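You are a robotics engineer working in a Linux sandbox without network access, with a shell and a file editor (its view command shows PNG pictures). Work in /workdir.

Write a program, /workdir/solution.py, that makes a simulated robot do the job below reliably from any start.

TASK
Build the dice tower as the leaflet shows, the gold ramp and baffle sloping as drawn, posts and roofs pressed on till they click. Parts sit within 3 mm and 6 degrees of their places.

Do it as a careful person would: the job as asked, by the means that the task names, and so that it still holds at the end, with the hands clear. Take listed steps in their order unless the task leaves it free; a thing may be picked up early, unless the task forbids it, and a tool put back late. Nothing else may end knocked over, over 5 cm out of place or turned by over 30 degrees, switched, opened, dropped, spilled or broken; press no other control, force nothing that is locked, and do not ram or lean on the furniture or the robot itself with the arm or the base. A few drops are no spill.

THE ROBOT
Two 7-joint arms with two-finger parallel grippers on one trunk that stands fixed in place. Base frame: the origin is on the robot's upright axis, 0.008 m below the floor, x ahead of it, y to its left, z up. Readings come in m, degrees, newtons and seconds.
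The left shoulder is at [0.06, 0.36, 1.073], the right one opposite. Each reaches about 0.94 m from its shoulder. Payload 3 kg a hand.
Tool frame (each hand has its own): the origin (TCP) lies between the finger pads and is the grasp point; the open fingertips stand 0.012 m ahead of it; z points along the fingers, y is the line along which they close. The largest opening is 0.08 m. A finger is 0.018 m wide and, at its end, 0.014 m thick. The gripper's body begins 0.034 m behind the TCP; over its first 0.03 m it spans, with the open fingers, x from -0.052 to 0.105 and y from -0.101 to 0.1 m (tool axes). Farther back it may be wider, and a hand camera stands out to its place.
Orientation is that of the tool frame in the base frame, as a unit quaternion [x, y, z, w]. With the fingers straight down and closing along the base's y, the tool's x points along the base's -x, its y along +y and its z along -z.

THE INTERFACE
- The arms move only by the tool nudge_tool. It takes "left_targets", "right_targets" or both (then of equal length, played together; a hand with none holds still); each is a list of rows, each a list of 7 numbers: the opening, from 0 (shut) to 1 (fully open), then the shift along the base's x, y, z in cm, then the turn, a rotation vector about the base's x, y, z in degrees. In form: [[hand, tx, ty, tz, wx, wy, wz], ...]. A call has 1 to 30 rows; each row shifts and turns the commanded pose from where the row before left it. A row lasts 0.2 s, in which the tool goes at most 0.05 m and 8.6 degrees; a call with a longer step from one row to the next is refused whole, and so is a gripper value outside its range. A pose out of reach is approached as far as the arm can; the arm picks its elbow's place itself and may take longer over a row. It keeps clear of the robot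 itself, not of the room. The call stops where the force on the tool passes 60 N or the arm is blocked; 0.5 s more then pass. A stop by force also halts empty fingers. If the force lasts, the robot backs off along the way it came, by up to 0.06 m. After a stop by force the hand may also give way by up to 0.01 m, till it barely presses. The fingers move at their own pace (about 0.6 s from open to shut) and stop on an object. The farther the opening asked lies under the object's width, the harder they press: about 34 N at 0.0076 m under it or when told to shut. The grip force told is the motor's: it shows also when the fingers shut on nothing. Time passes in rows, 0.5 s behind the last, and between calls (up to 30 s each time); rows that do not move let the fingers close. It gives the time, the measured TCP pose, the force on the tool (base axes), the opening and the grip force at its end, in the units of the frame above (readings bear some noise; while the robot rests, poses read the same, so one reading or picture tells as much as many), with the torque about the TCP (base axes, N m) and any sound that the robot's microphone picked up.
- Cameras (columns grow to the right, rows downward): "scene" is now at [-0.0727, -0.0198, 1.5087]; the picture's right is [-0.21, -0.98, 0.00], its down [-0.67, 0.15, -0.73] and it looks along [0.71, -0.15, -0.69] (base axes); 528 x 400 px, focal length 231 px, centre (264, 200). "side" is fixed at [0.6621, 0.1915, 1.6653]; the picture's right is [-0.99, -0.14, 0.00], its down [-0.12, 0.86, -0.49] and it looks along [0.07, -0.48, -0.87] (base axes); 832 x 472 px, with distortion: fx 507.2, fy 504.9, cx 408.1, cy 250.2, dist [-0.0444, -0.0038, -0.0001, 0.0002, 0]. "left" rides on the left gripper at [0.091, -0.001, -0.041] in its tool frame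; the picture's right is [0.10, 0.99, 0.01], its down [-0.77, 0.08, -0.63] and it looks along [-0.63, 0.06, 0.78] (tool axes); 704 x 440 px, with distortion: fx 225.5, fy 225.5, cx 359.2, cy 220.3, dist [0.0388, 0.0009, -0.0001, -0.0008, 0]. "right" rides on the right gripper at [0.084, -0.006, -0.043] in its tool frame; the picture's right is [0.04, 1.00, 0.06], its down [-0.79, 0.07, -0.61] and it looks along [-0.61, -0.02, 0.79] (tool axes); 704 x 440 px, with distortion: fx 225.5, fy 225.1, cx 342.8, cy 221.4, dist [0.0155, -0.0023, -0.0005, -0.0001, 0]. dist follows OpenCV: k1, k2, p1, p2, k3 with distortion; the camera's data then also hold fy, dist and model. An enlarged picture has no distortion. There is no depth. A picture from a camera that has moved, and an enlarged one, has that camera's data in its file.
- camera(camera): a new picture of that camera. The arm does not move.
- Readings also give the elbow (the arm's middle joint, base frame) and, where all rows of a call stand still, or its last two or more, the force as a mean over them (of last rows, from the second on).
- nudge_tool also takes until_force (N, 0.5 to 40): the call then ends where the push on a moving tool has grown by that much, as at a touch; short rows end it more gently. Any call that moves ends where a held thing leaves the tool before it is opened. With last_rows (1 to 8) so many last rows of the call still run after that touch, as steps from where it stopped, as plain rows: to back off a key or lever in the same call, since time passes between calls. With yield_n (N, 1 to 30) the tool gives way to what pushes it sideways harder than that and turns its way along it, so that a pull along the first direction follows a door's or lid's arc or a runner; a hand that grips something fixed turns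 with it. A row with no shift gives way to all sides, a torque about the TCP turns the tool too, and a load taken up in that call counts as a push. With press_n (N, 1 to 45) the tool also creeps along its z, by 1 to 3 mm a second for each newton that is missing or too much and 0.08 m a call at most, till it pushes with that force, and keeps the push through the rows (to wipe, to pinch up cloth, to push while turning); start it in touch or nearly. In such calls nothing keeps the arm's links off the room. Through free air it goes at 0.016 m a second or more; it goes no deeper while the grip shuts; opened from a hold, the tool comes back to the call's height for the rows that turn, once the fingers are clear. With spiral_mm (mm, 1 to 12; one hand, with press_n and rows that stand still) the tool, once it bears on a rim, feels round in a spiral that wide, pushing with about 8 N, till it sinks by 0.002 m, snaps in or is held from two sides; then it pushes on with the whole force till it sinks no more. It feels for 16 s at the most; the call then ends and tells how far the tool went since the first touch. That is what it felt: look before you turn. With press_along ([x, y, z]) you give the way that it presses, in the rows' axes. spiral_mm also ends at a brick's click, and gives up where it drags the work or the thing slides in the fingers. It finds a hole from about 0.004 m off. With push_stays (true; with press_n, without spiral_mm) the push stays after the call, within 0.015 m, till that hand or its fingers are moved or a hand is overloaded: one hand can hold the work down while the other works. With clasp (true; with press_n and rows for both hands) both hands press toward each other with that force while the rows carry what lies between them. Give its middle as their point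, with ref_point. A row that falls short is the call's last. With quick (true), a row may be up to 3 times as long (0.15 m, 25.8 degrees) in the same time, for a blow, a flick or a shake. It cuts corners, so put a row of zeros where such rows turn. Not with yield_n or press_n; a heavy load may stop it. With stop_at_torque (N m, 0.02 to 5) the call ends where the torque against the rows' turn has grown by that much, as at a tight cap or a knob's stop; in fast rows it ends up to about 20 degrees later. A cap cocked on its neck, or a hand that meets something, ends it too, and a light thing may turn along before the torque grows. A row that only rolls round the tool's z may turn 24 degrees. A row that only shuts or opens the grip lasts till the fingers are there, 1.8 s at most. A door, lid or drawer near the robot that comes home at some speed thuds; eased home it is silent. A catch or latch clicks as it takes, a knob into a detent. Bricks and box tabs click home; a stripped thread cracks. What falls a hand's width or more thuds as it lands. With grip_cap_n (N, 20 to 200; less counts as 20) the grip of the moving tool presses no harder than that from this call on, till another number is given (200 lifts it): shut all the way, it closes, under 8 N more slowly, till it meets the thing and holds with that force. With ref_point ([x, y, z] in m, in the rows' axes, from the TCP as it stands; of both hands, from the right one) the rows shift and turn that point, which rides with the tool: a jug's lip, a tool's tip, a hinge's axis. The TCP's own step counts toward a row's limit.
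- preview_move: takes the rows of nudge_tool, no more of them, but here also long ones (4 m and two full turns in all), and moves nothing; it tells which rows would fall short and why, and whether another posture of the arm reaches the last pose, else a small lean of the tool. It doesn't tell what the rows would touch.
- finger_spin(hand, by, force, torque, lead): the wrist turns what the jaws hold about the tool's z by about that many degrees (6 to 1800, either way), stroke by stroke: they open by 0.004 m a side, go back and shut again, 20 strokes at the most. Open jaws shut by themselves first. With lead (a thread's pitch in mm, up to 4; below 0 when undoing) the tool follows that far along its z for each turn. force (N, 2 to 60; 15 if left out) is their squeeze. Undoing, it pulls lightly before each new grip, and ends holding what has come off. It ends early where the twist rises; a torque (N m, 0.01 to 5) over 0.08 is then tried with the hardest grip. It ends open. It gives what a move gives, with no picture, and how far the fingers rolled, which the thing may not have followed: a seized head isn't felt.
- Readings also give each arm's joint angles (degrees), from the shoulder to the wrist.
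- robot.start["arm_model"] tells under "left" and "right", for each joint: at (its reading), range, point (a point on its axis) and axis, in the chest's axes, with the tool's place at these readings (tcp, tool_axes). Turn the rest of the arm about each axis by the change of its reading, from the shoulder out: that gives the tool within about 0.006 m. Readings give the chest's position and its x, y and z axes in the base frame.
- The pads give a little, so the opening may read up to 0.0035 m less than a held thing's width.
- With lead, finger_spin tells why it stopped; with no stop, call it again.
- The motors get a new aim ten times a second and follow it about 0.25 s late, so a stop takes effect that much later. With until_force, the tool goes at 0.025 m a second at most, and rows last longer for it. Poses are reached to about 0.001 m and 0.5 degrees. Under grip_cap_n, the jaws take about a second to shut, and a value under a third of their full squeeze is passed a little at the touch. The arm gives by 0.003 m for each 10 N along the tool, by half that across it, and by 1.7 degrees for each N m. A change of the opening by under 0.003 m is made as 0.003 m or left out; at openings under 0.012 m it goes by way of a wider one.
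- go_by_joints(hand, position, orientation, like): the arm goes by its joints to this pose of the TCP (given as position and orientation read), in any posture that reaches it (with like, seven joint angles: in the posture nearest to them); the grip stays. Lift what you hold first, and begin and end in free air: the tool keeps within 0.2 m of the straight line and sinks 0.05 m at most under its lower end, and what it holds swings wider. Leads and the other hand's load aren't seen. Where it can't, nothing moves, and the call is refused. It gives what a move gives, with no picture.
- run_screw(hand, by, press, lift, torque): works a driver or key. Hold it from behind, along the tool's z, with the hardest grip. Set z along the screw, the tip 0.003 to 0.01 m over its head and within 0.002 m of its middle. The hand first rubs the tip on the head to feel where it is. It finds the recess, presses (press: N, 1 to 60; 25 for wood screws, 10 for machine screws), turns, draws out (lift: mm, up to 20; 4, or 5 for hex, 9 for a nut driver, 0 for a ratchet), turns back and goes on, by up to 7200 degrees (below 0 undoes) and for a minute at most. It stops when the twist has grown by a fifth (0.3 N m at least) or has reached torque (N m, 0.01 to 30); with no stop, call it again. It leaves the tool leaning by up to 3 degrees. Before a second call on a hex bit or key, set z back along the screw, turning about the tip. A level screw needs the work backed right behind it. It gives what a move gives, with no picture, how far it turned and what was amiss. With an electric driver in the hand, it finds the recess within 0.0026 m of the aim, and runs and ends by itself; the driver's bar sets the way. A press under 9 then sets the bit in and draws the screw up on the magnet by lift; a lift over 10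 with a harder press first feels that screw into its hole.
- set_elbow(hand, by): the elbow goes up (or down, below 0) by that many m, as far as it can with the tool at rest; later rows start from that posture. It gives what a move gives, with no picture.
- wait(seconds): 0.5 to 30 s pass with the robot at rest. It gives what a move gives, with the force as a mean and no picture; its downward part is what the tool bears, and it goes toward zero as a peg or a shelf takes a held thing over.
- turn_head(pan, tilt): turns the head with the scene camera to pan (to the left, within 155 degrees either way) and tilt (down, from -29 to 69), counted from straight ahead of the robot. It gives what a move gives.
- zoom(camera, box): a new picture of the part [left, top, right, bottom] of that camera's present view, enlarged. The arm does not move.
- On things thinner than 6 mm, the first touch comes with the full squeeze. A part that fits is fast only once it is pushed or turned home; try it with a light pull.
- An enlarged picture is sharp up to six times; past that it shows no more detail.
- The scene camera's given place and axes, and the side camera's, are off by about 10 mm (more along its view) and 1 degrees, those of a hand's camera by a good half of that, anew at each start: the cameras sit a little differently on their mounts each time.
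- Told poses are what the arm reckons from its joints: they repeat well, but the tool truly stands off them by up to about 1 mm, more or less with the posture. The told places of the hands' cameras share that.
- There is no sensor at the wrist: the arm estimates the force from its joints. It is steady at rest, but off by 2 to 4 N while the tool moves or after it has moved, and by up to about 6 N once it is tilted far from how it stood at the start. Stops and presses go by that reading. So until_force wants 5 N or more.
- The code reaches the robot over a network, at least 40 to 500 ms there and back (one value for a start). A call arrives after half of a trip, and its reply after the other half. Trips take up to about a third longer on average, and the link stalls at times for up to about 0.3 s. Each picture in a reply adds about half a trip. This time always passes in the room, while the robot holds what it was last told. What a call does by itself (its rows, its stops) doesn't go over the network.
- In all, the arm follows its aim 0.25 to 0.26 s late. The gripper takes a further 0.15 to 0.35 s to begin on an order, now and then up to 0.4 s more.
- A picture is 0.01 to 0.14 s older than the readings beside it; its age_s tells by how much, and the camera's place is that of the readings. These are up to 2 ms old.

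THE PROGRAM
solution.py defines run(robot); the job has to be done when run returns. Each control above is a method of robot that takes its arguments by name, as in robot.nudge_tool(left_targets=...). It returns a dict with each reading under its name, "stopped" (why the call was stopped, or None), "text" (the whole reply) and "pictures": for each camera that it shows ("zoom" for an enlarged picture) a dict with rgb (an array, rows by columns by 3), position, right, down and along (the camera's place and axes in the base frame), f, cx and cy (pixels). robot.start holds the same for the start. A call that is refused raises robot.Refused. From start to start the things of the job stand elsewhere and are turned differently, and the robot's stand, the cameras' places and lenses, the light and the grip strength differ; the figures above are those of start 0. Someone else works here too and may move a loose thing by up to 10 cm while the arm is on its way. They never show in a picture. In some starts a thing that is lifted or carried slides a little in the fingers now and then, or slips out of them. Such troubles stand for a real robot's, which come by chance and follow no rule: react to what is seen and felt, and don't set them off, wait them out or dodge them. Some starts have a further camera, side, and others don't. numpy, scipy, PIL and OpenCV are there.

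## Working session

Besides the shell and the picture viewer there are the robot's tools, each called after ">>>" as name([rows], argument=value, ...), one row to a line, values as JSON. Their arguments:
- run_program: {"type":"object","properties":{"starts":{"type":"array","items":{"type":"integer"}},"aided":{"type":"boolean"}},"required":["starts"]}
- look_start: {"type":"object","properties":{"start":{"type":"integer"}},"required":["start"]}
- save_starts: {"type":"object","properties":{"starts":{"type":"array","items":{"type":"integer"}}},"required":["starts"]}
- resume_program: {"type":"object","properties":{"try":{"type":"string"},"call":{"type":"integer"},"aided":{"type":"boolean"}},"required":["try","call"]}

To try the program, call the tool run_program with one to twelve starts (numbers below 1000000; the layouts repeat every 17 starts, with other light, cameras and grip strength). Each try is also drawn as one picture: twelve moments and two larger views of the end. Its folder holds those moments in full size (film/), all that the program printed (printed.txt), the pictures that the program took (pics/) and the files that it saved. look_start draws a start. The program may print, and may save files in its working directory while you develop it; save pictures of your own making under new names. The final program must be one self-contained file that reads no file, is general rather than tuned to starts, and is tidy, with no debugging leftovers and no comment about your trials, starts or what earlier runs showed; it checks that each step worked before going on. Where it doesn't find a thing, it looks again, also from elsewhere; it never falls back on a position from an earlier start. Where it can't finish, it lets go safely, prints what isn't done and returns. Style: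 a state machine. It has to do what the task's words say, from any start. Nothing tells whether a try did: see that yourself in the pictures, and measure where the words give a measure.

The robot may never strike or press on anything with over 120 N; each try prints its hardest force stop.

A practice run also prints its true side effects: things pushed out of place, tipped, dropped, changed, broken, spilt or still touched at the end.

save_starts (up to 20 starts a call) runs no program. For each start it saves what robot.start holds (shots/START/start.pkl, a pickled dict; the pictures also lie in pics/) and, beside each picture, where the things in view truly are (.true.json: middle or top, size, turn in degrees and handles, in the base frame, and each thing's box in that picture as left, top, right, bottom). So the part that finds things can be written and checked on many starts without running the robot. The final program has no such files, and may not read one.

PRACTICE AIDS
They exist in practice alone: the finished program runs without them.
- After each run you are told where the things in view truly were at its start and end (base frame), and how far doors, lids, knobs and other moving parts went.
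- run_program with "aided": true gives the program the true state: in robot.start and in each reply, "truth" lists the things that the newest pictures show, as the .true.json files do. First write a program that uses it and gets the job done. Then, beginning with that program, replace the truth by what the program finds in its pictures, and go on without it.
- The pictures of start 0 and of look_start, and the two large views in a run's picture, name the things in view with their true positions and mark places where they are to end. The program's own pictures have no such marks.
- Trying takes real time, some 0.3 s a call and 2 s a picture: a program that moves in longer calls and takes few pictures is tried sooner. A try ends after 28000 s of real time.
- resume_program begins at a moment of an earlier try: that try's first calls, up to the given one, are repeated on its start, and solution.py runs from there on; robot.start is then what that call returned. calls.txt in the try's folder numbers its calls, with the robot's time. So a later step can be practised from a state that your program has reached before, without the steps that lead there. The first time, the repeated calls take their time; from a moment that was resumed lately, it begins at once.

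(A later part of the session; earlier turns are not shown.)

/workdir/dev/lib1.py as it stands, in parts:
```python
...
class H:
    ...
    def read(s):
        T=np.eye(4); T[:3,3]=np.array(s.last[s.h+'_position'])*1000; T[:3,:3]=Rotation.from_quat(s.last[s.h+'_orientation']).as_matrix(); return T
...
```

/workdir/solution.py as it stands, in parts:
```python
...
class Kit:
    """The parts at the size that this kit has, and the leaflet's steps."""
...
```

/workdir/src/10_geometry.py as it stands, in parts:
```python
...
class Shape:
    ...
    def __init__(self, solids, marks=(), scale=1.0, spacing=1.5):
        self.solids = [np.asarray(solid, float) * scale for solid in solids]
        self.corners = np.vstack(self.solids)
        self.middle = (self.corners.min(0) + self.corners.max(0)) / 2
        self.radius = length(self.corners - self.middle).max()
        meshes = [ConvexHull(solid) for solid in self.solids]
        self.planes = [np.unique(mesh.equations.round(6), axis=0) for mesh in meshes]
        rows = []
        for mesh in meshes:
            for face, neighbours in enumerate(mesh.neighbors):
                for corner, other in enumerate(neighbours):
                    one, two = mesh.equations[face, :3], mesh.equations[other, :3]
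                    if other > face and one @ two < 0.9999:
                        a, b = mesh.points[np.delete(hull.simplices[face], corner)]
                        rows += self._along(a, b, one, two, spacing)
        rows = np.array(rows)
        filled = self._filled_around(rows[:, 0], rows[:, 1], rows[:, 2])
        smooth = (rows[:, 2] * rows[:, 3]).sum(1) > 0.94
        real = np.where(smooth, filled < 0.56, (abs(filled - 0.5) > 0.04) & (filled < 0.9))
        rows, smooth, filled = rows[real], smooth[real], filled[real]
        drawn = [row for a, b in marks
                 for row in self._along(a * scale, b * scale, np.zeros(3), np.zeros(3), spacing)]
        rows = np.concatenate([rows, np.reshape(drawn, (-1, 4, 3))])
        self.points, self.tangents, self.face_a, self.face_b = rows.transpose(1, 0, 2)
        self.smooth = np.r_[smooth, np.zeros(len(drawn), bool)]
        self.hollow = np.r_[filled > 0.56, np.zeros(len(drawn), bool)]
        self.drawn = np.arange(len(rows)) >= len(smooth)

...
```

```bash
cd /workdir && cat src/60_scout.py dev/hooks.py dev/run_survey.py
```

```text
# ----------------------------------------------------------- finding things

ON_TABLE = (4, 4, 0.2, 0, 0, 4)
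ALL_YAWS = [turn(z=yaw) for yaw in range(0, 360, 6)]


def flat_shifts(reach, step):
    return grid(span(reach, step), span(reach, step), [0])


def patches(mask, bridge=0):
    """The pixels of each patch in a mask, the largest first; gaps of up to bridge pixels don't part them."""
    joined = cv2.dilate(mask.astype(np.uint8), np.ones((int(bridge) + 1,) * 2))
    count, labels = cv2.connectedComponents(joined)
    found = [np.argwhere(mask & (labels == label))[:, ::-1] for label in range(1, count)]
    return sorted((pixels for pixels in found if len(pixels) > 20), key=len, reverse=True)


def area_of(points):
    return cv2.contourArea(cv2.convexHull(points[:, :2].astype(np.float32)))


class Crew:
    """Both arms, of which one works at a time, and what their cameras find out about the table."""

    def __init__(self, robot):
        self.arms = [Arm(robot, 'right'), Arm(robot, 'left')]
        self.out = set(self.arms)
        self.table = None
        self.pad_sightings = {}

    def cruising(self, tool, load=()):
        """The tool's pose raised or lowered till it and its load, given in its frame, just clear everything."""
        lowest = carry(tool, np.vstack([BODY.corners, FINGER.corners, *load]))[:, 2].min()
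        return shift(z=self.table.ceiling - lowest) @ tool if self.table else tool

    def travel(self, arm, goal, load=()):
        """Clears the other arm away, then goes up, across and down to the goal."""
        for other in self.out - {arm}:
            self.park(other)
        self.out.add(arm)
        return self._go_over(arm, goal, load)

    def park(self, arm):
        self._go_over(arm, arm.station(370, 110))
        self.out.discard(arm)

    def _go_over(self, arm, goal, load=()):
        start = arm.pose
        height = max(self.cruising(pose, load)[2, 3] for pose in [start] + arm.between(start, goal, 200))
        up, over = (shift(z=max(height - pose[2, 3], 0)) @ pose for pose in (start, goal))
        step = 28 if len(load) else 45
        return arm.follow(arm.between(start, up, step) + [up] + arm.between(up, over, step) + [over]
                          + arm.between(over, goal, 12) + [goal])

    def vantage(self, arm, point, heading=0, distance=290, slants=(18, 34)):
        """A pose from which the arm's camera sees the point, with the hand turned by heading; or None."""
        for lean, slant in itertools.product((0, 15, 30), slants):
            attitude = turn(z=arm.bearing(point)) @ turn(y=-lean) @ turn(z=heading) @ DOWN
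            seen_at = place_of(arm.mount) + carry(turn(y=-slant), [0, 0, distance])
            tool = shift(*point - carry(attitude, seen_at)) @ attitude
            tool = max(tool, self.cruising(tool), key=lambda pose: pose[2, 3])
            if arm.strain(tool) < np.inf:
                return tool
        return None

    def nearest_arm(self, point):
        return min(self.arms, key=lambda arm: length(point - arm.shoulder) + 60 * (arm not in self.out))

    def views_of(self, corners, headings, arm=None, margin=15, **how):
        middle = (corners.min(0) + corners.max(0)) / 2
        arm = arm or self.nearest_arm(middle)
        poses = [self.vantage(arm, middle, heading, **how) for heading in headings]
        return [arm.look(corners, margin) for pose in poses if pose is not None and self.travel(arm, pose)]

    def overviews(self, near=None):
        """Yields arms and their whole views from station to station, first round and second."""
        right, left = self.arms
        for ahead, offsets in ((530, (-260, -20, 210)), (640, (-330, -130, 110)), (450, (-330, -130, 110))):
            stations = [(arm, arm.station(ahead, offset)) for arm in (right, left) for offset in offsets]
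            if near is not None:
                stations.sort(key=lambda station: abs(station[1][1, 3] - near[1]))
            for arm, pose in stations:
                self.travel(arm, pose)
                yield arm, arm.look()

    def calibrate(self, arm):
        """Learns how the camera sits on the hand from the finger pads, and its tint from the table."""
        for ahead, outward in ((580, -130), (520, -200), (640, -40)):
            self.travel(arm, arm.station(ahead, outward))
            arm.mount_error = np.eye(4)
            sightings = []
            for opening in (14, 46, FULLY_OPEN):
                arm.set_fingers(opening)
                pads = fingers_at(arm.pose, arm.width, PAD)
                view = arm.look([carry(pose, PAD.corners) for _, pose in pads], 14)
                view.blockers = fingers_at(arm.pose, arm.width, LINK)
                sightings.append((view, *edges_of(pads, view, most=300), inverse(view.pose)))
            tries = np.array([shift(*offset) for offset in grid(span(16, 1), span(16, 1), span(18, 3))])
            scores = sum(view.closeness(tries @ told, points[::3], tangents[::3], 1.5 * view.focal / 100)
                         for view, points, tangents, told in sightings)
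            arm.mount_error = inverse(tries[scores.argmax()])
            self.pad_sightings[arm] = sightings
            values, matched = adjust(self._pads_seen(arm), (3, 3, 3, 0.2, 0.2, 0.5), (1.5, 1.2, 0.8, 0.5, 0.3, 0.3))
            arm.mount_error = arm.mount_error @ moved(values)
            if np.concatenate(matched).mean() > 0.55:
                image = arm.look().image
                pixels = image[:len(image) // 2].reshape(-1, 3)
                pixels = pixels[(pixels.min(1) > 0.7 * pixels.max(1)) & (pixels.min(1) > 30) & (pixels.max(1) < 250)]
                if len(pixels):
                    arm.white = np.median(pixels / pixels.mean(1, keepdims=True), axis=0)
                return
        raise Trouble(f'the {arm.side} camera does not make out its fingers')

    def _pads_seen(self, arm):
        return [(view, points, tangents, lambda values, told=told: inverse(arm.mount_error @ moved(values)) @ told)
                for view, points, tangents, told in self.pad_sightings[arm]]

    def find_courtyard(self):
        """Finds the courtyard by its lawn, and from it the table's height and the kit's size."""
        kit = Kit(0.96)
        for arm, wide in self.overviews():
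            for pixels in patches(wide.coloured('green'))[:3]:
                pose, eye = self._courtyard_at(kit, arm, wide, pixels)
                if pose is not None and self._measure_courtyard(kit, arm, pose, eye):
                    return
        raise Trouble('the courtyard is nowhere to be seen')

    @staticmethod
    def _courtyard_at(kit, arm, wide, pixels):
        below = 100 * np.sqrt(7300 / max(area_of(wide.on_level(pixels, wide.eye[2] - 100)), 1))
        lawn = wide.on_level(pixels, wide.eye[2] - below).mean(0)
        if not 220 < below < 600 or length((lawn - arm.shoulder)[:2]) > 900:
            return None, None
        view = arm.look(lawn, 140)
        fits = []
        for farther in (0.92, 1.0, 1.08):
            pivot = view.eye + farther * (lawn - view.eye)
            pose = shift(*pivot + np.multiply([98, 0, 10], kit.scale))
            pairs = [(kit.courtyard.shape, pose)]
            guesses = sweep(pairs, view, (), pivot, ALL_YAWS, flat_shifts(15, 3), 5, 2)
            change, share = best_fit(pairs, [view], (), pose, (15, 15, 15, 0, 0, 5), guesses, (6, 5, 4, 3, 2, 1.5, 1))
            fits.append((share, change @ pose))
        share, pose = max(fits, key=lambda fit: fit[0])
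        return (pose, view.eye) if share > 0.4 else (None, None)

    def _measure_courtyard(self, kit, arm, pose, eye):
        """One view leaves size and distance open; views from all round settle both, and the camera's tilt."""
        def swell(centre, factor):
            return shift(*centre) @ np.diag([factor, factor, factor, 1]) @ shift(*-centre)

        def placed(values):
            return shift(*values[6:9]) @ rough @ turn(z=values[9]) @ swell(np.zeros(3), 1 + values[10] / 100)

        self.table = Table(kit, pose)
        plinth = carry(pose, box(-90, 56, -56, 56, 0, 0))
        views = self.views_of(plinth, np.array([85, 0, -90, -180]) * arm.outward, arm, 25, slants=(24, 36))
        if len(views) < 3:
            return False
        seen = [(view, *edges_of([(kit.courtyard.shape, pose)], view)) for view in views]
        tries = np.array([swell(eye, factor) for factor in 1 + span(0.14, 0.003)])
        scores = sum(view.closeness(inverse(view.pose) @ tries, points, tangents, 3 * view.per_mm(place_of(pose)))
                     for view, points, tangents in seen)
        rough = tries[scores.argmax()] @ pose
        sightings = [(view, points, tangents,
                      lambda values, view=view: inverse(view.pose @ moved(values)) @ placed(values) @ inverse(pose))
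                     for view, points, tangents in seen]
        values, matched = adjust(sightings + self._pads_seen(arm), (2, 2, 2, 0.5, 0.5, 0.5, 5, 5, 5, 3, 2),
                                 (4, 3, 2.5, 2, 1.5, 1, 0.7, 0.5, 0.5))
        if np.concatenate(matched[:len(views)]).mean() < 0.4:
            return False
        arm.mount_error = arm.mount_error @ moved(values)
        final = placed(values)
        self.table = Table(Kit(kit.scale * final[2, 2]), shift(*place_of(final)) @ turn(z=yaw_of(final)))
        return True

    def stocked(self, kind, pose):
        """A thing of this kind, and what stands in it if it is a rack."""
        kit = self.table.kit
        stock = {kit.post_rack: kit.post, kit.wall_rack: kit.plain}.get(kind)
        return [Thing(kind, pose)] + [Thing(stock, pose @ shift(x * kit.scale, 0, SLOT_FLOOR * kit.scale), racked=True)
                                      for x in (SLOTS if stock else ())]

    def hunt(self, wanted, near=None):
        """Looks from station to station till a thing of each wanted kind is added to the table's."""
        wanted = list(wanted)
        for arm, wide in self.overviews(near):
            self.spot(wanted, arm, wide)
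            if not wanted:
                return
        raise Trouble('not found: ' + ', '.join(kind.name for kind in wanted))

    def spot(self, wanted, arm, wide):
        """Tries the wanted kinds on each coloured patch that no known thing accounts for."""
        table = self.table
        for colour in dict.fromkeys(kind.colour for kind in wanted):
            per_mm = wide.focal / (wide.eye[2] - table.level)
            unknown = wide.coloured(colour) & ~wide.covered(pairs_of(table.things) + wide.blockers, 4 * per_mm)
            for pixels in patches(unknown, 0 if colour == 'red' else 8 * per_mm):
                ground = wide.on_level(pixels, table.level + 10)
                middle = ground.mean(0)
                if (not 150 < area_of(ground) < 150000 or abs(middle[1] - wide.eye[1]) > 300
                        or min(length((middle - each.shoulder)[:2]) for each in self.arms) > 960):
                    continue
                view = None
                for kind in [kind for kind in wanted if kind.colour == colour]:
                    if area_of(ground) > 0.2 * area_of(kind.shape.corners):
                        view = view or arm.look(ground, 35)
                        things = self._recognise(kind, view, ground)
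                        if things:
                            table.things += things
                            wanted.remove(kind)

    def _recognise(self, kind, view, ground):
        """The things that a part of this kind on this patch of ground makes, if the view bears it out."""
        others = pairs_of(self.table.things)
        step = float(np.clip(kind.shape.radius / 16, 2, 5))
        middle = np.r_[(ground.min(0) + ground.max(0))[:2] / 2, self.table.level]
        rim = cv2.convexHull((ground - middle)[:, :2].astype(np.float32))
        shifts = flat_shifts(np.ptp(ground, axis=0).max() / 2 + 15, step)
        shifts = shifts[[cv2.pointPolygonTest(rim, (x, y), True) > -15 for x, y, _ in shifts]]
        best = (0.0, [])
        for rest in kind.rests:
            pose = shift(*middle - carry(rest, kind.shape.middle) * [1, 1, 0]) @ rest
            pairs = pairs_of(self.stocked(kind, pose))
            yaws = ALL_YAWS[:len(ALL_YAWS) // len(kind.turns)] if tilt_of(rest) < 1 else ALL_YAWS
            guesses = sweep(pairs, view, (), middle, yaws, shifts, 1.4 * step, 5)
            change, share = best_fit(pairs, [view], others, shift(*middle), (4, 4, 1, 0, 0, 4), guesses,
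                                     (5, 4, 3, 2, 1.4, 1))
            if share > best[0]:
                best = (share, self.stocked(kind, change @ pose))
        share, things = best
        if share < 0.5 or not self._colour_fits(things, view, others):
            return []
        return things

    @staticmethod
    def _colour_fits(things, view, others):
        """Whether the colour fills a fair part of the things' outline, and stops there."""
        per_mm = view.per_mm(things[0].middle)
        free = ~view.covered(others + view.blockers, 2 * per_mm)
        colour = view.coloured(things[0].kind.colour) & free
        inside, near, around = (view.covered(pairs_of(things), grow * per_mm) for grow in (0, 2, 8))
        return ((colour & inside).sum() > 0.2 * inside.sum()
                and (colour & around & ~near).sum() < 0.25 * (around & ~near).sum())

    def inspect_racks(self):
        """Fits the racks from close by and tells their walls apart."""
        kit, table = self.table.kit, self.table
        tints = {}
        for rack in sorted(table.loose(kit.post_rack, kit.wall_rack), key=lambda thing: -thing.pose[1, 3]):
            group = [thing for thing in table.things if thing is rack or thing.racked and
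                     rack.kind.shape.distance(carry(inverse(rack.pose), [place_of(thing.pose)]))[0] < 0]
            others = pairs_of(table.all_but(*group))
            arm = self.nearest_arm(rack.middle)
            facing = wrap(yaw_of(rack.pose) - arm.bearing(rack.middle), 180)
            views = self.views_of(np.vstack([thing.corners for thing in group]), (facing - 22, facing + 22), arm,
                                  slants=(36,))
            change, share = refit(pairs_of(group), views, others, rack.pose, ON_TABLE, (5, 4, 3, 2, 1.4, 1, 0.6))
            if share < 0.35:
                raise Trouble(f'the {rack.kind.name} does not look as it should')
            change = shift(z=table.level - (change @ rack.pose)[2, 3]) @ change
            for thing in group:
                thing.pose = change @ thing.pose
            for wall in group:
                if wall.kind is kit.plain:
                    tints[wall] = [self._warmth(wall, views, across, heights)
                                   for across, heights in ((26, (42, 44, 46)), (8, (20, 24, 28)))]
        walls = sorted(tints, key=lambda wall: tints[wall][0])
        for wall in walls[4:]:
            wall.kind = kit.window
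        max(walls[:4], key=lambda wall: tints[wall][1] - tints[wall][0]).kind = kit.gate
        return tints

    def _warmth(self, wall, views, across, heights):
        """How much redder than blue a wall looks there: cream bricks do, and the rack seen through the gate."""
        colours = []
        for view in views:
            side = 2 * np.sign(carry(inverse(wall.pose), view.eye)[0])
            points = carry(wall.pose, grid([side], span(across, 2), heights) * self.table.kit.scale)
            colours.append(view.sample(view.project(points)) / view.white)
        red, _, blue = np.vstack(colours).T
        return float(np.median((red - blue) / (red + blue + 1)))

    def find_front(self):
        """Finds the table's near edge, which runs across the racks; else keeps behind the nearest thing."""
        table = self.table
        rack = table.loose(table.kit.post_rack)[0].pose
        frame = shift(*place_of(rack)) @ turn(z=wrap(yaw_of(rack), 180))
        nearest = min(carry(inverse(frame), thing.corners)[:, 0].min() for thing in table.things)
        table.front = frame @ shift(nearest)
        line = grid([0], span(220, 4), [0])
        tangents = np.tile([0.0, 1.0, 0.0], (len(line), 1))
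        for aside in (-100, 100):
            arm = self.nearest_arm(carry(frame, [0, aside, 0]))
            pose = self.vantage(arm, carry(frame, [nearest - 100, aside, 0]), distance=330)
            if pose is None or not self.travel(arm, pose):
                continue
            view = arm.look()
            for x in np.arange(nearest + 15, nearest - 220, -1):
                tries = np.array([frame @ shift(x, aside) @ turn(z=yaw) for yaw in span(2, 0.5)])
                scores = view.closeness(inverse(view.pose) @ tries, line, tangents, 3)
                if scores.max() > 0.55:
                    table.front = tries[scores.argmax()]
                    return

    def survey(self):
        for arm in reversed(self.arms):
            self.calibrate(arm)
        self.find_courtyard()
        kit = self.table.kit
        self.hunt([kit.post_rack] + 2 * [kit.wall_rack] + [kit.baffle, kit.ramp, kit.crown] + 4 * [kit.roof],
                  near=self.arms[0].station(0, 400)[:3, 3])
        self.inspect_racks()
        self.find_front()


# ---- development hooks
import pickle, time, traceback, builtins
np.set_printoptions(suppress=True, precision=2, linewidth=200)
_LOG = open('log.txt', 'w'); _T0 = time.time(); _N = [0]; _SAVE = dict(views=[])
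def log(*a):
    print('[%3d %4.0fs]' % (_N[0], time.time() - _T0), *a, file=_LOG, flush=True)
def brief(T): return '%s yaw %.1f tilt %.1f' % (place_of(T).round(1), yaw_of(T), tilt_of(T))
class Counting:
    def __init__(s, r): s._r = r; s.start = r.start; s.Refused = r.Refused; s.truth = {}
    def __getattr__(s, n):
        def call(**k):
            out = getattr(s._r, n)(**k); _N[0] += 1
            extra = [l for l in out['text'].split('\n') if l and not l.startswith(('clock', 'left_', 'right_', 'chest', 'head ', 'left joints', 'right joints'))]
            if extra and n != 'zoom': log('   !', ' | '.join(extra)[:330].replace('the commanded pose now lies on the row\'s line, as far along as the tool got', ''))
            if n == 'zoom': _SAVE['truth'] = out.get('truth')
            return out
        return call
def spy(owner, name, after):
    f = getattr(owner, name) if owner else globals()[name]
    static = owner and isinstance(owner.__dict__[name], staticmethod)
    def g(*a, **k):
        r = f(*a, **k); after(r, *a, **k); return r
    if owner: setattr(owner, name, staticmethod(g) if static else g)
    else: globals()[name] = g
def _look(v, arm, *a, **k):
    v.n = _N[0]; _SAVE['views'].append(dict(n=v.n, pose=v.pose, tool=arm.pose, width=arm.width, white=arm.white, side=arm.side, truth=_SAVE['truth']))
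spy(Arm, 'look', _look)
spy(Crew, 'calibrate', lambda r, c, arm: log('calibrated', arm.side, place_of(arm.mount_error), turn_between(np.eye(4), arm.mount_error), arm.white, 'f', arm.lens['f']))
spy(Crew, '_measure_courtyard', lambda r, c, kit, arm, *a: log('court', r, brief(c.table.courtyard.pose), 'scale %.4f level %.2f' % (c.table.kit.scale, c.table.level), place_of(arm.mount_error), turn_between(np.eye(4), arm.mount_error), _SAVE['shares']))
spy(None, 'adjust', lambda r, *a: _SAVE.update(shares=np.array([m.mean() for m in r[1]])))
spy(None, 'best_fit', lambda r, *a, **k: _SAVE.update(share=r[1]))
spy(Crew, '_courtyard_at', lambda r, *a: log('court at', r[0] is not None and brief(r[0]), _SAVE.get('share')))
spy(Crew, '_recognise', lambda r, c, kind, v, g, *a: log('  recognise', kind.name, 'view', v.n, g.mean(0).round(), 'share %.2f' % _SAVE['share'], 'FOUND ' + brief(r[0].pose) if r else ''))
spy(Crew, 'inspect_racks', lambda r, c: [log('  ', w.kind.name, brief(w.pose), np.array(t)) for w, t in r.items()])
spy(Crew, 'find_front', lambda r, c: log('front', brief(c.table.front)))
def dump(crew, name):
    t = crew.table
    seats = sum(t.kit.steps, []) if t else []
    pickle.dump(dict(scale=t.kit.scale, level=t.level, front=t.front, things=[(x.kind.name, x.pose, x.seat and seats.index(x.seat), x.racked) for x in t.things],
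        arms=[(a.mount, a.mount_error, a.white, a.opening, {k: v for k, v in a.lens.items() if k != 'rgb'}, a in crew.out) for a in crew.arms]) if t else None, open(name, 'wb'))
def compare(crew, truth):
    for t in truth or []:
        c = np.array(t['centre']) * 1000; key = t['name'].split()[-1]
        mine = [x for x in crew.table.things if x.kind.name.split()[-1] == key]
        if mine:
            m = min(mine, key=lambda x: length(x.middle - c)); d = m.middle - c
            dy = wrap(yaw_of(m.pose) - t['yaw'] - 90, 360 / len(m.kind.turns))
            bad = length(d) > 3 or abs(dy) > 2 or (key == 'wall' and m.kind.name != t['name'])
            log('   truth', t['name'], d.round(1), round(dy, 1), 'tilt', t['tilt'], 'BAD' if bad else '')
            if bad: print('BAD', t['name'], m.kind.name, d.round(1), round(dy, 1))
def run(robot):
    robot = Counting(robot); crew = Crew(robot)
    try:
        crew.survey(); compare(crew, robot.start.get('truth')); print('survey ok', _N[0], round(time.time() - _T0))
    except Exception as e:
        log(traceback.format_exc()); print(repr(e))
    dump(crew, 'table.pkl'); pickle.dump(_SAVE['views'], open('views.pkl', 'wb'))
```

```bash
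cd /workdir && sed -i 's/hull\.simplices\[face\]/mesh.simplices[face]/' src/10_geometry.py && cat > dev/build.sh <<'EOF'
#!/bin/bash
# usage: build.sh runfile  (dev build)   |  build.sh final
cd /workdir
export OMP_NUM_THREADS=1 OPENBLAS_NUM_THREADS=1
if [ "$1" = final ]; then cat src/[0-9]*.py > /tmp/sol.py; else cat src/[0-9]*.py dev/hooks.py "$@" > /tmp/sol.py; fi
mkdir -p /tmp/t && cd /tmp/t && python3 -c "
import time; t=time.time()
exec(open('/tmp/sol.py').read()); Kit(.96); print('import ok', round(time.time()-t,1))" && cp /tmp/sol.py /workdir/solution.py
EOF
chmod +x dev/build.sh && dev/build.sh dev/run_survey.py && cat dev/tools.py mont.py summ2.py; python3 -m pyflakes --version
```

```text
import ok 0.9
import json,glob,sys,os,pickle
import numpy as np, cv2
from PIL import Image
def load_src(upto=99):
    g={}
    for f in sorted(glob.glob('/workdir/src/*.py')):
        if int(os.path.basename(f)[:2])<=upto: exec(compile(open(f).read(),f,'exec'),g)
    return g
def load_pic(path):
    path=path.replace('.png','')
    c=json.load(open(path+'.json'))
    c={k:(np.array(v) if isinstance(v,list) else v) for k,v in c.items()}
    c['rgb']=np.array(Image.open(path+'.png').convert('RGB'))
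    return c
def told(c):
    T=np.eye(4); R=np.c_[c['right'],c['down'],c['along']]; u,_,v=np.linalg.svd(R); T[:3,:3]=u@v; T[:3,3]=c['position']*1000
    return T
def proj(c,T,P):
    q=(np.asarray(P,float)-T[:3,3])@T[:3,:3]
    return np.stack([c['cx']-.5+c['f']*q[...,0]/q[...,2],c['cy']-.5+c.get('fy',c['f'])*q[...,1]/q[...,2]],-1)
def rect(c,T,F,x0,x1,y0,y1,k=5,grid=10):
    xs=np.arange(x0,x1,1/k); ys=np.arange(y1,y0,-1/k)
    X,Y=np.meshgrid(xs,ys); P=np.stack([X,Y,0*X],-1)@F[:3,:3].T+F[:3,3]
    uv=proj(c,T,P).astype(np.float32)
    im=cv2.remap(c['rgb'],uv[...,0],uv[...,1],cv2.INTER_CUBIC)
    if grid:
        o=im.copy()
        for x in np.arange(np.ceil(x0/grid)*grid,x1,grid):
            u=int(round((x-x0)*k)); cv2.line(o,(u,0),(u,im.shape[0]),(255,0,0),1); cv2.putText(im,'%g'%x,(u+1,10),0,.35,(200,0,0));cv2.putText(o,'%g'%x,(u+1,10),0,.35,(200,0,0))
        for y in np.arange(np.ceil(y0/grid)*grid,y1,grid):
            v=int(round((y1-y)*k)); cv2.line(o,(0,v),(im.shape[1],v),(255,0,0),1); cv2.putText(im,'%g'%y,(0,v-1),0,.35,(200,0,0));cv2.putText(o,'%g'%y,(0,v-1),0,.35,(200,0,0))
        im=cv2.addWeighted(im,.7,o,.3,0)
    return im
def tile(ims,cols,path=None):
    h=max(i.shape[0] for i in ims); w=max(i.shape[1] for i in ims)
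    W=np.zeros((h*((len(ims)+cols-1)//cols),w*cols,3),np.uint8)
    for k,i in enumerate(ims): W[k//cols*h:k//cols*h+i.shape[0],k%cols*w:k%cols*w+i.shape[1]]=i
    if path: Image.fromarray(W).save(path)
    return W
import sys
from PIL import Image, ImageDraw
# usage: mont.py out cols scale files...
out=sys.argv[1]; cols=int(sys.argv[2]); sc=float(sys.argv[3]); fs=sys.argv[4:]
ims=[Image.open(f).convert('RGB') for f in fs]
ims=[i.resize((int(i.width*sc),int(i.height*sc)),Image.LANCZOS) for i in ims]
w=max(i.width for i in ims);h=max(i.height for i in ims)
W=Image.new('RGB',(w*cols,h*((len(ims)+cols-1)//cols)))
for k,i in enumerate(ims):
    d=ImageDraw.Draw(i); t='/'.join(fs[k].split('/')[-3:]).replace('/pics','')
    d.rectangle([0,0,6*len(t)+4,12],fill=(0,0,0)); d.text((2,0),t,fill=(255,255,0))
    W.paste(i,((k%cols)*w,(k//cols)*h))
W.save(out)
import json,pickle,glob,sys,numpy as np
def things(s):
    th={}
    for f in glob.glob(f'shots/{s}/pics/*.true.json'):
        for t in json.load(open(f))['things']:
            th[(t['name'],tuple(t.get('centre',t.get('top'))))]=t
    return list(th.values())
if __name__=='__main__':
  SL=np.array([.06,.36]);SR=np.array([.06,-.36])
  for s in list(range(17))+[17,34,51,68,85,102,18,35,19,36]:
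    st=pickle.load(open(f'shots/{s}/start.pkl','rb'))
    T=things(s)
    c=[t for t in T if 'court' in t['name']][0]
    a=np.radians(c['yaw']+90); tw=np.array(c['centre'][:2])+0.044*np.array([np.cos(a),np.sin(a)])
    d=lambda p:(np.linalg.norm(np.array(p[:2])-SL),np.linalg.norm(np.array(p[:2])-SR))
    f=lambda n:' '.join('%2.0f/%2.0f'%tuple(100*x for x in d(t['centre'])) for t in sorted([t for t in T if n in t['name']],key=lambda t:(t['centre'][1]>c['centre'][1],t['centre'][0])))
    print(s,c['centre'],c['yaw'],c['size'][1],'tower %.2f/%.2f'%d(tw),'| P',f('post'),'| W',f('wall'),'| r',f('ramp'),'| c',f('crown'), st['pictures']['left']['rgb'].shape[:2],st['pictures']['left']['f'],st['pictures']['scene']['f'])
python3.13: No module named pyflakes
```

>>> run_program(starts=[0,26], aided=true)

```text
start 0: the program ran to its end; ended at 127 s after 58 calls; force stops 0; side effects: none; picture: runs/012_start0/film.png
truly, at the start (base frame, m): tower courtyard middle [0.769, -0.309, 0.762], turned -90.0 degrees; dice ramp middle [0.793, -0.009, 0.763], turned -112.0 degrees; gate wall middle [0.699, -0.572, 0.776], turned 76.0 degrees; window wall middle [0.616, -0.551, 0.776], turned -104.0 degrees; plain wall middle [0.658, -0.561, 0.776], turned -104.0 degrees; window wall middle [0.729, -0.095, 0.776], turned -104.0 degrees; plain wall middle [0.741, -0.582, 0.776], turned -104.0 degrees; window wall middle [0.771, -0.105, 0.776], turned 76.0 degrees; plain wall middle [0.854, -0.126, 0.776], turned -104.0 degrees; window wall middle [0.813, -0.115, 0.776], turned -104.0 degrees; dice baffle middle [0.705, 0.052, 0.762], turned -115.0 degrees; battlement crown middle [0.697, -0.77, 0.757], turned -121.0 degrees; grooved post middle [0.705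, -0.192, 0.814], turned -104.0 degrees; grooved post middle [0.747, -0.202, 0.814], turned -104.0 degrees; grooved post middle [0.789, -0.212, 0.814], turned -104.0 degrees; grooved post middle [0.83, -0.223, 0.814], turned -104.0 degrees
truly, at the end (base frame, m): tower courtyard middle [0.769, -0.309, 0.762], turned -90.0 degrees; dice ramp middle [0.793, -0.009, 0.763], turned -112.0 degrees; gate wall middle [0.699, -0.572, 0.776], turned 76.0 degrees; window wall middle [0.616, -0.551, 0.776], turned -104.0 degrees; plain wall middle [0.658, -0.561, 0.776], turned -104.0 degrees; window wall middle [0.729, -0.095, 0.776], turned -104.0 degrees; plain wall middle [0.741, -0.582, 0.776], turned -104.0 degrees; window wall middle [0.771, -0.105, 0.776], turned 76.0 degrees; plain wall middle [0.854, -0.126, 0.776], turned -104.0 degrees; window wall middle [0.813, -0.115, 0.776], turned -104.0 degrees; dice baffle middle [0.705, 0.052, 0.762], turned -115.0 degrees; battlement crown middle [0.697, -0.77, 0.757], turned -121.0 degrees; grooved post middle [0.705, -0.192, 0.814], turned -104.0 degrees; grooved post middle [0.747, -0.202, 0.814], turned -104.0 degrees; grooved post middle [0.789, -0.212, 0.814], turned -104.0 degrees; grooved post middle [0.83, -0.223, 0.814], turned -104.0 degrees
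BAD gate wall plain wall [3.8 0.4 1.3] 0.0
BAD window wall gate wall [3.6 0.1 1.3] 0.0
BAD plain wall plain wall [ 3.2 -0.3  1.3] 0.0
BAD window wall window wall [42.4 -8.9  1.3] 0.1
BAD plain wall window wall [3.4 0.1 1.3] 0.0
BAD plain wall window wall [0.7 1.4 1.3] 0.1
survey ok 58 112

start 26: the program ran to its end; ended at 131 s after 66 calls; force stops 0; side effects: none; picture: runs/012_start26/film.png
truly, at the start (base frame, m): tower courtyard middle [0.789, -0.15, 0.751], turned -62.0 degrees; dice ramp middle [0.833, 0.278, 0.752], turned -81.0 degrees; gate wall middle [0.756, -0.371, 0.765], turned -89.0 degrees; window wall middle [0.712, -0.371, 0.765], turned -89.0 degrees; plain wall middle [0.752, 0.099, 0.765], turned -89.0 degrees; window wall middle [0.708, 0.099, 0.765], turned -89.0 degrees; plain wall middle [0.796, 0.1, 0.765], turned -89.0 degrees; window wall middle [0.8, -0.37, 0.765], turned -89.0 degrees; plain wall middle [0.84, 0.1, 0.765], turned -89.0 degrees; window wall middle [0.844, -0.37, 0.765], turned -89.0 degrees; dice baffle middle [0.686, 0.217, 0.751], turned -116.0 degrees; battlement crown middle [0.813, -0.528, 0.745], turned -39.0 degrees; grooved post middle [0.709, -0.001, 0.804], turned -89.0 degrees; grooved post middle [0.753, -0.001, 0.804], turned -89.0 degrees; grooved post middle [0.797, 0.0, 0.804], turned -89.0 degrees; grooved post middle [0.841, 0.0, 0.804], turned -89.0 degrees
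truly, at the end (base frame, m): tower courtyard middle [0.789, -0.15, 0.751], turned -62.0 degrees; dice ramp middle [0.833, 0.278, 0.752], turned -81.0 degrees; gate wall middle [0.756, -0.371, 0.765], turned -89.0 degrees; window wall middle [0.712, -0.371, 0.765], turned -89.0 degrees; plain wall middle [0.752, 0.099, 0.765], turned -89.0 degrees; window wall middle [0.708, 0.099, 0.765], turned -89.0 degrees; plain wall middle [0.796, 0.1, 0.765], turned -89.0 degrees; window wall middle [0.8, -0.37, 0.765], turned -89.0 degrees; plain wall middle [0.84, 0.1, 0.765], turned -89.0 degrees; window wall middle [0.844, -0.37, 0.765], turned -89.0 degrees; dice baffle middle [0.686, 0.217, 0.751], turned -116.0 degrees; battlement crown middle [0.813, -0.528, 0.745], turned -39.0 degrees; grooved post middle [0.709, -0.001, 0.804], turned -89.0 degrees; grooved post middle [0.753, -0.001, 0.804], turned -89.0 degrees; grooved post middle [0.797, 0.0, 0.804], turned -89.0 degrees; grooved post middle [0.841, 0.0, 0.804], turned -89.0 degrees
survey ok 66 120
```

```bash
cd /workdir && cat runs/012_start0/log.txt | cut -c1-220; echo; cat runs/012_start26/log.txt | cut -c1-220
```

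```text
[  9   12s] calibrated left [0.3  2.77 8.47] [ 0.32  0.13 -0.47] [1.02 1.03 0.94] f 225.5
[ 18   24s] calibrated right [-6.53  5.    4.46] [ 0.04  0.07 -0.18] [0.99 1.02 0.99] f 225.5
[ 21   29s] court at [ 808.9 -306.5  769.6] yaw -0.6 tilt 0.0 0.3485714285714286
[ 29   43s] court True [ 813.8 -308.7  764.6] yaw -0.4 tilt 0.0 scale 0.9744 level 749.01 [-6.87  5.07  4.54] [ 0.08  0.29 -0.22] [0.86 0.87 0.88 0.79 0.87 0.89 0.76]
[ 32   50s]   recognise post rack view 32 [ 664. -563.  759.] share 0.20 
[ 32   51s]   recognise wall rack view 32 [ 664. -563.  759.] share 0.82 FOUND [ 681.5 -566.3  746.2] yaw 166.2 tilt 0.0
[ 32   51s]   recognise wall rack view 32 [ 664. -563.  759.] share 0.85 
[ 32   53s]   recognise baffle view 32 [ 664. -563.  759.] share 0.86 
[ 32   57s]   recognise ramp view 32 [ 664. -563.  759.] share 0.62 
[ 33   61s]   recognise crown view 33 [ 692. -768.  759.] share 0.94 FOUND [ 697.8 -769.5  748.7] yaw 59.5 tilt 0.0
[ 34   63s]   recognise roof view 34 [ 535. -361.  759.] share 0.88 FOUND [ 535.3 -365.3  749.2] yaw 1.3 tilt 0.0
[ 34   63s]   recognise roof view 34 [ 535. -361.  759.] share 0.98 
[ 34   63s]   recognise roof view 34 [ 535. -361.  759.] share 0.98 
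[ 34   63s]   recognise roof view 34 [ 535. -361.  759.] share 0.98 
[ 35   64s]   recognise roof view 35 [ 574. -473.  759.] share 0.90 FOUND [ 573.5 -474.   749.2] yaw 5.6 tilt 0.0
[ 35   64s]   recognise roof view 35 [ 574. -473.  759.] share 1.00 
[ 35   64s]   recognise roof view 35 [ 574. -473.  759.] share 1.00 
[ 36   65s]   recognise roof view 36 [ 705. -478.  759.] share 0.81 FOUND [ 701.8 -479.8  748.9] yaw 6.1 tilt 0.0
[ 36   65s]   recognise roof view 36 [ 705. -478.  759.] share 0.83 
[ 37   67s]   recognise roof view 37 [ 894. -464.  759.] share 0.87 FOUND [ 885.8 -466.5  748.4] yaw 6.1 tilt 0.0
[ 40   71s]   recognise post rack view 40 [772. -62. 759.] share 0.29 
[ 40   72s]   recognise wall rack view 40 [772. -62. 759.] share 0.50 FOUND [ 833.1 -120.3  749.9] yaw 165.7 tilt 0.0
[ 40   75s]   recognise baffle view 40 [772. -62. 759.] share 0.39 
[ 40   80s]   recognise ramp view 40 [772. -62. 759.] share 0.63 FOUND [793.8  -8.1 748.9] yaw -21.7 tilt 0.0
[ 41   85s]   recognise post rack view 41 [ 745. -210.  759.] share 0.94 FOUND [ 768.3 -206.8  749.4] yaw 166.0 tilt 0.0
[ 41   87s]   recognise baffle view 41 [ 745. -210.  759.] share 0.32 
[ 44   92s]   recognise baffle view 44 [698.  50. 759.] share 0.86 FOUND [705.7  52.7 749.4] yaw -25.0 tilt 0.0
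[ 56  109s]    plain wall [ 896.3 -134.9  752.9] yaw 166.1 tilt 0.0 [-0. -0.]
[ 56  109s]    window wall [ 854.7 -124.6  752.9] yaw 166.1 tilt 0.0 [0.03 0.07]
[ 56  109s]    window wall [ 813.1 -114.3  752.9] yaw 166.1 tilt 0.0 [0.12 0.58]
[ 56  109s]    window wall [ 771.4 -103.9  752.9] yaw 166.1 tilt 0.0 [0.12 0.5 ]
[ 56  109s]    window wall [ 744.4 -581.9  752.9] yaw 166.0 tilt 0.0 [0.01 0.03]
[ 56  109s]    plain wall [ 702.8 -571.6  752.9] yaw 166.0 tilt 0.0 [0.   0.23]
[ 56  109s]    plain wall [ 661.2 -561.3  752.9] yaw 166.0 tilt 0.0 [0.01 0.04]
[ 56  109s]    gate wall [ 619.6 -550.9  752.9] yaw 166.0 tilt 0.0 [0.   0.36]
[ 58  112s] front [ 522.8 -248.5  749. ] yaw -14.4 tilt 0.0
[ 58  112s]    truth tower courtyard [0.9 0.6 2.6] -0.4 tilt 0 
[ 58  112s]    truth dice ramp [0.8 0.9 1.5] 0.3 tilt 0 
[ 58  112s]    truth gate wall [3.8 0.4 1.3] 0.0 tilt 0 BAD
[ 58  112s]    truth window wall [3.6 0.1 1.3] 0.0 tilt 0 BAD
[ 58  112s]    truth plain wall [ 3.2 -0.3  1.3] 0.0 tilt 0 BAD
[ 58  112s]    truth window wall [42.4 -8.9  1.3] 0.1 tilt 0 BAD
[ 58  112s]    truth plain wall [3.4 0.1 1.3] 0.0 tilt 0 BAD
[ 58  112s]    truth window wall [0.4 1.1 1.3] 0.1 tilt 0 
[ 58  112s]    truth plain wall [0.7 1.4 1.3] 0.1 tilt 0 BAD
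[ 58  112s]    truth window wall [0.1 0.7 1.3] 0.1 tilt 0 
[ 58  112s]    truth dice baffle [0.7 0.7 2. ] -0.0 tilt 0 
[ 58  112s]    truth battlement crown [0.8 0.5 0.9] 0.5 tilt 0 
[ 58  112s]    truth grooved post [1.1 1.  1.8] 0.1 tilt 0 
[ 58  112s]    truth grooved post [0.7 0.7 1.8] 0.1 tilt 0 
[ 58  112s]    truth grooved post [0.3 0.3 1.8] 0.1 tilt 0 
[ 58  112s]    truth grooved post [0.9 1.  1.8] 0.1 tilt 0 

[  9   11s] calibrated left [  3.28   1.24 -11.27] [ 0.14 -0.47 -0.17] [1.05 1.04 0.9 ] f 217.7
[ 18   23s] calibrated right [8.7  7.24 2.86] [-0.17 -0.26 -0.33] [1.05 1.04 0.91] f 262.0
[ 21   27s] court at [ 815.  -126.4  763.6] yaw 28.1 tilt 0.0 0.23714285714285716
[ 29   40s] court True [ 827.9 -128.3  752.2] yaw 28.0 tilt 0.0 scale 0.9992 level 736.18 [8.7  6.89 3.01] [-0.4  -0.26 -0.34] [0.87 0.88 0.88 0.87 0.8  0.85 0.62]
[ 33   47s]   recognise post rack view 33 [ 763. -375.  746.] share 0.27 
[ 33   48s]   recognise wall rack view 33 [ 763. -375.  746.] share 0.78 FOUND [ 777.9 -368.8  734.7] yaw 0.5 tilt 0.0
[ 33   48s]   recognise wall rack view 33 [ 763. -375.  746.] share 0.78 
[ 33   51s]   recognise baffle view 33 [ 763. -375.  746.] share 0.54 
[ 33   55s]   recognise ramp view 33 [ 763. -375.  746.] share 0.56 
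[ 34   60s]   recognise crown view 34 [ 807. -527.  746.] share 0.89 FOUND [ 811.9 -527.2  734.8] yaw 50.9 tilt 0.0
[ 35   61s]   recognise roof view 35 [ 684. -262.  746.] share 0.86 FOUND [ 679.8 -269.2  736.3] yaw 0.1 tilt 0.0
[ 35   61s]   recognise roof view 35 [ 684. -262.  746.] share 0.84 
[ 35   61s]   recognise roof view 35 [ 684. -262.  746.] share 0.84 
[ 35   61s]   recognise roof view 35 [ 684. -262.  746.] share 0.84 
[ 36   62s]   recognise roof view 36 [ 624. -853.  746.] share 0.11 
[ 36   62s]   recognise roof view 36 [ 624. -853.  746.] share 0.11 
[ 36   62s]   recognise roof view 36 [ 624. -853.  746.] share 0.11 
[ 37   64s]   recognise roof view 37 [ 687. -843.  746.] share 0.16 
[ 37   64s]   recognise roof view 37 [ 687. -843.  746.] share 0.16 
[ 37   64s]   recognise roof view 37 [ 687. -843.  746.] share 0.16 
[ 40   67s]   recognise roof view 40 [ 591. -206.  746.] share 0.84 FOUND [ 590.9 -207.7  736.1] yaw 6.9 tilt 0.0
[ 40   67s]   recognise roof view 40 [ 591. -206.  746.] share 0.87 
[ 40   67s]   recognise roof view 40 [ 591. -206.  746.] share 0.87 
[ 41   69s]   recognise roof view 41 [ 784. -250.  746.] share 0.82 FOUND [ 779.  -251.   736.1] yaw 5.8 tilt 0.0
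[ 41   69s]   recognise roof view 41 [ 784. -250.  746.] share 0.80 
[ 42   70s]   recognise roof view 42 [ 899. -250.  746.] share 0.82 FOUND [ 890.1 -252.1  735.5] yaw 4.8 tilt 0.0
[ 45   74s]   recognise post rack view 45 [744.  91. 746.] share 0.26 
[ 45   75s]   recognise wall rack view 45 [744.  91. 746.] share 0.78 FOUND [772.9 100.6 735. ] yaw 0.5 tilt 0.0
[ 45   77s]   recognise baffle view 45 [744.  91. 746.] share 0.66 
[ 45   80s]   recognise ramp view 45 [744.  91. 746.] share 0.72 
[ 46   84s]   recognise post rack view 46 [741.  -8. 746.] share 0.91 FOUND [773.6  -0.  736.1] yaw 0.6 tilt 0.0
[ 46   85s]   recognise baffle view 46 [741.  -8. 746.] share 0.25 
[ 46   87s]   recognise ramp view 46 [741.  -8. 746.] share 0.91 
[ 50   95s]   recognise baffle view 50 [677. 216. 746.] share 0.93 FOUND [684.7 217.9 735.7] yaw -25.6 tilt 0.0
[ 50   96s]   recognise ramp view 50 [677. 216. 746.] share 0.38 
[ 51  100s]   recognise ramp view 51 [839. 283. 746.] share 0.89 FOUND [832.3 279.8 735.2] yaw 9.1 tilt 0.0
[ 64  117s]    window wall [707.2  98.8 740.2] yaw 0.9 tilt 0.0 [0.11 0.74]
[ 64  117s]    plain wall [751.2  99.5 740.2] yaw 0.9 tilt 0.0 [0.02 0.06]
[ 64  117s]    plain wall [795.1 100.1 740.2] yaw 0.9 tilt 0.0 [0.02 0.06]
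[ 64  117s]    plain wall [839.1 100.8 740.2] yaw 0.9 tilt 0.0 [0.02 0.06]
[ 64  117s]    window wall [ 711.9 -370.9  740.2] yaw 0.7 tilt 0.0 [0.12 0.71]
[ 64  117s]    gate wall [ 755.9 -370.4  740.2] yaw 0.7 tilt 0.0 [0.03 0.25]
[ 64  117s]    window wall [ 799.9 -369.8  740.2] yaw 0.7 tilt 0.0 [0.15 0.83]
[ 64  117s]    window wall [ 843.8 -369.3  740.2] yaw 0.7 tilt 0.0 [0.15 0.86]
[ 66  120s] front [ 546.9 -103.6  736.2] yaw 0.3 tilt 0.0
[ 66  120s]    truth tower courtyard [-0.8  0.6  1.2] -0.0 tilt 0 
[ 66  120s]    truth dice ramp [-0.7  1.8 -0.8] 0.1 tilt 0 
[ 66  120s]    truth gate wall [-0.1  0.6  0.2] -0.3 tilt 0 
[ 66  120s]    truth window wall [-0.1  0.1  0.2] -0.3 tilt 0 
[ 66  120s]    truth plain wall [-0.8  0.5  0.2] -0.1 tilt 0 
[ 66  120s]    truth window wall [-0.8 -0.2  0.2] -0.1 tilt 0 
[ 66  120s]    truth plain wall [-0.9  0.1  0.2] -0.1 tilt 0 
[ 66  120s]    truth window wall [-0.1  0.2  0.2] -0.3 tilt 0 
[ 66  120s]    truth plain wall [-0.9  0.8  0.2] -0.1 tilt 0 
[ 66  120s]    truth window wall [-0.2  0.7  0.2] -0.3 tilt 0 
[ 66  120s]    truth dice baffle [-1.3  0.9 -0.3] 0.4 tilt 0 
[ 66  120s]    truth battlement crown [-1.1  0.8 -0.7] -0.1 tilt 0 
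[ 66  120s]    truth grooved post [-0.7 -0.2  0.6] -0.2 tilt 0 
[ 66  120s]    truth grooved post [-0.8  0.5  0.6] -0.2 tilt 0 
[ 66  120s]    truth grooved post [-0.8  0.1  0.6] -0.2 tilt 0 
[ 66  120s]    truth grooved post [-0.9  0.7  0.6] -0.2 tilt 0 
```

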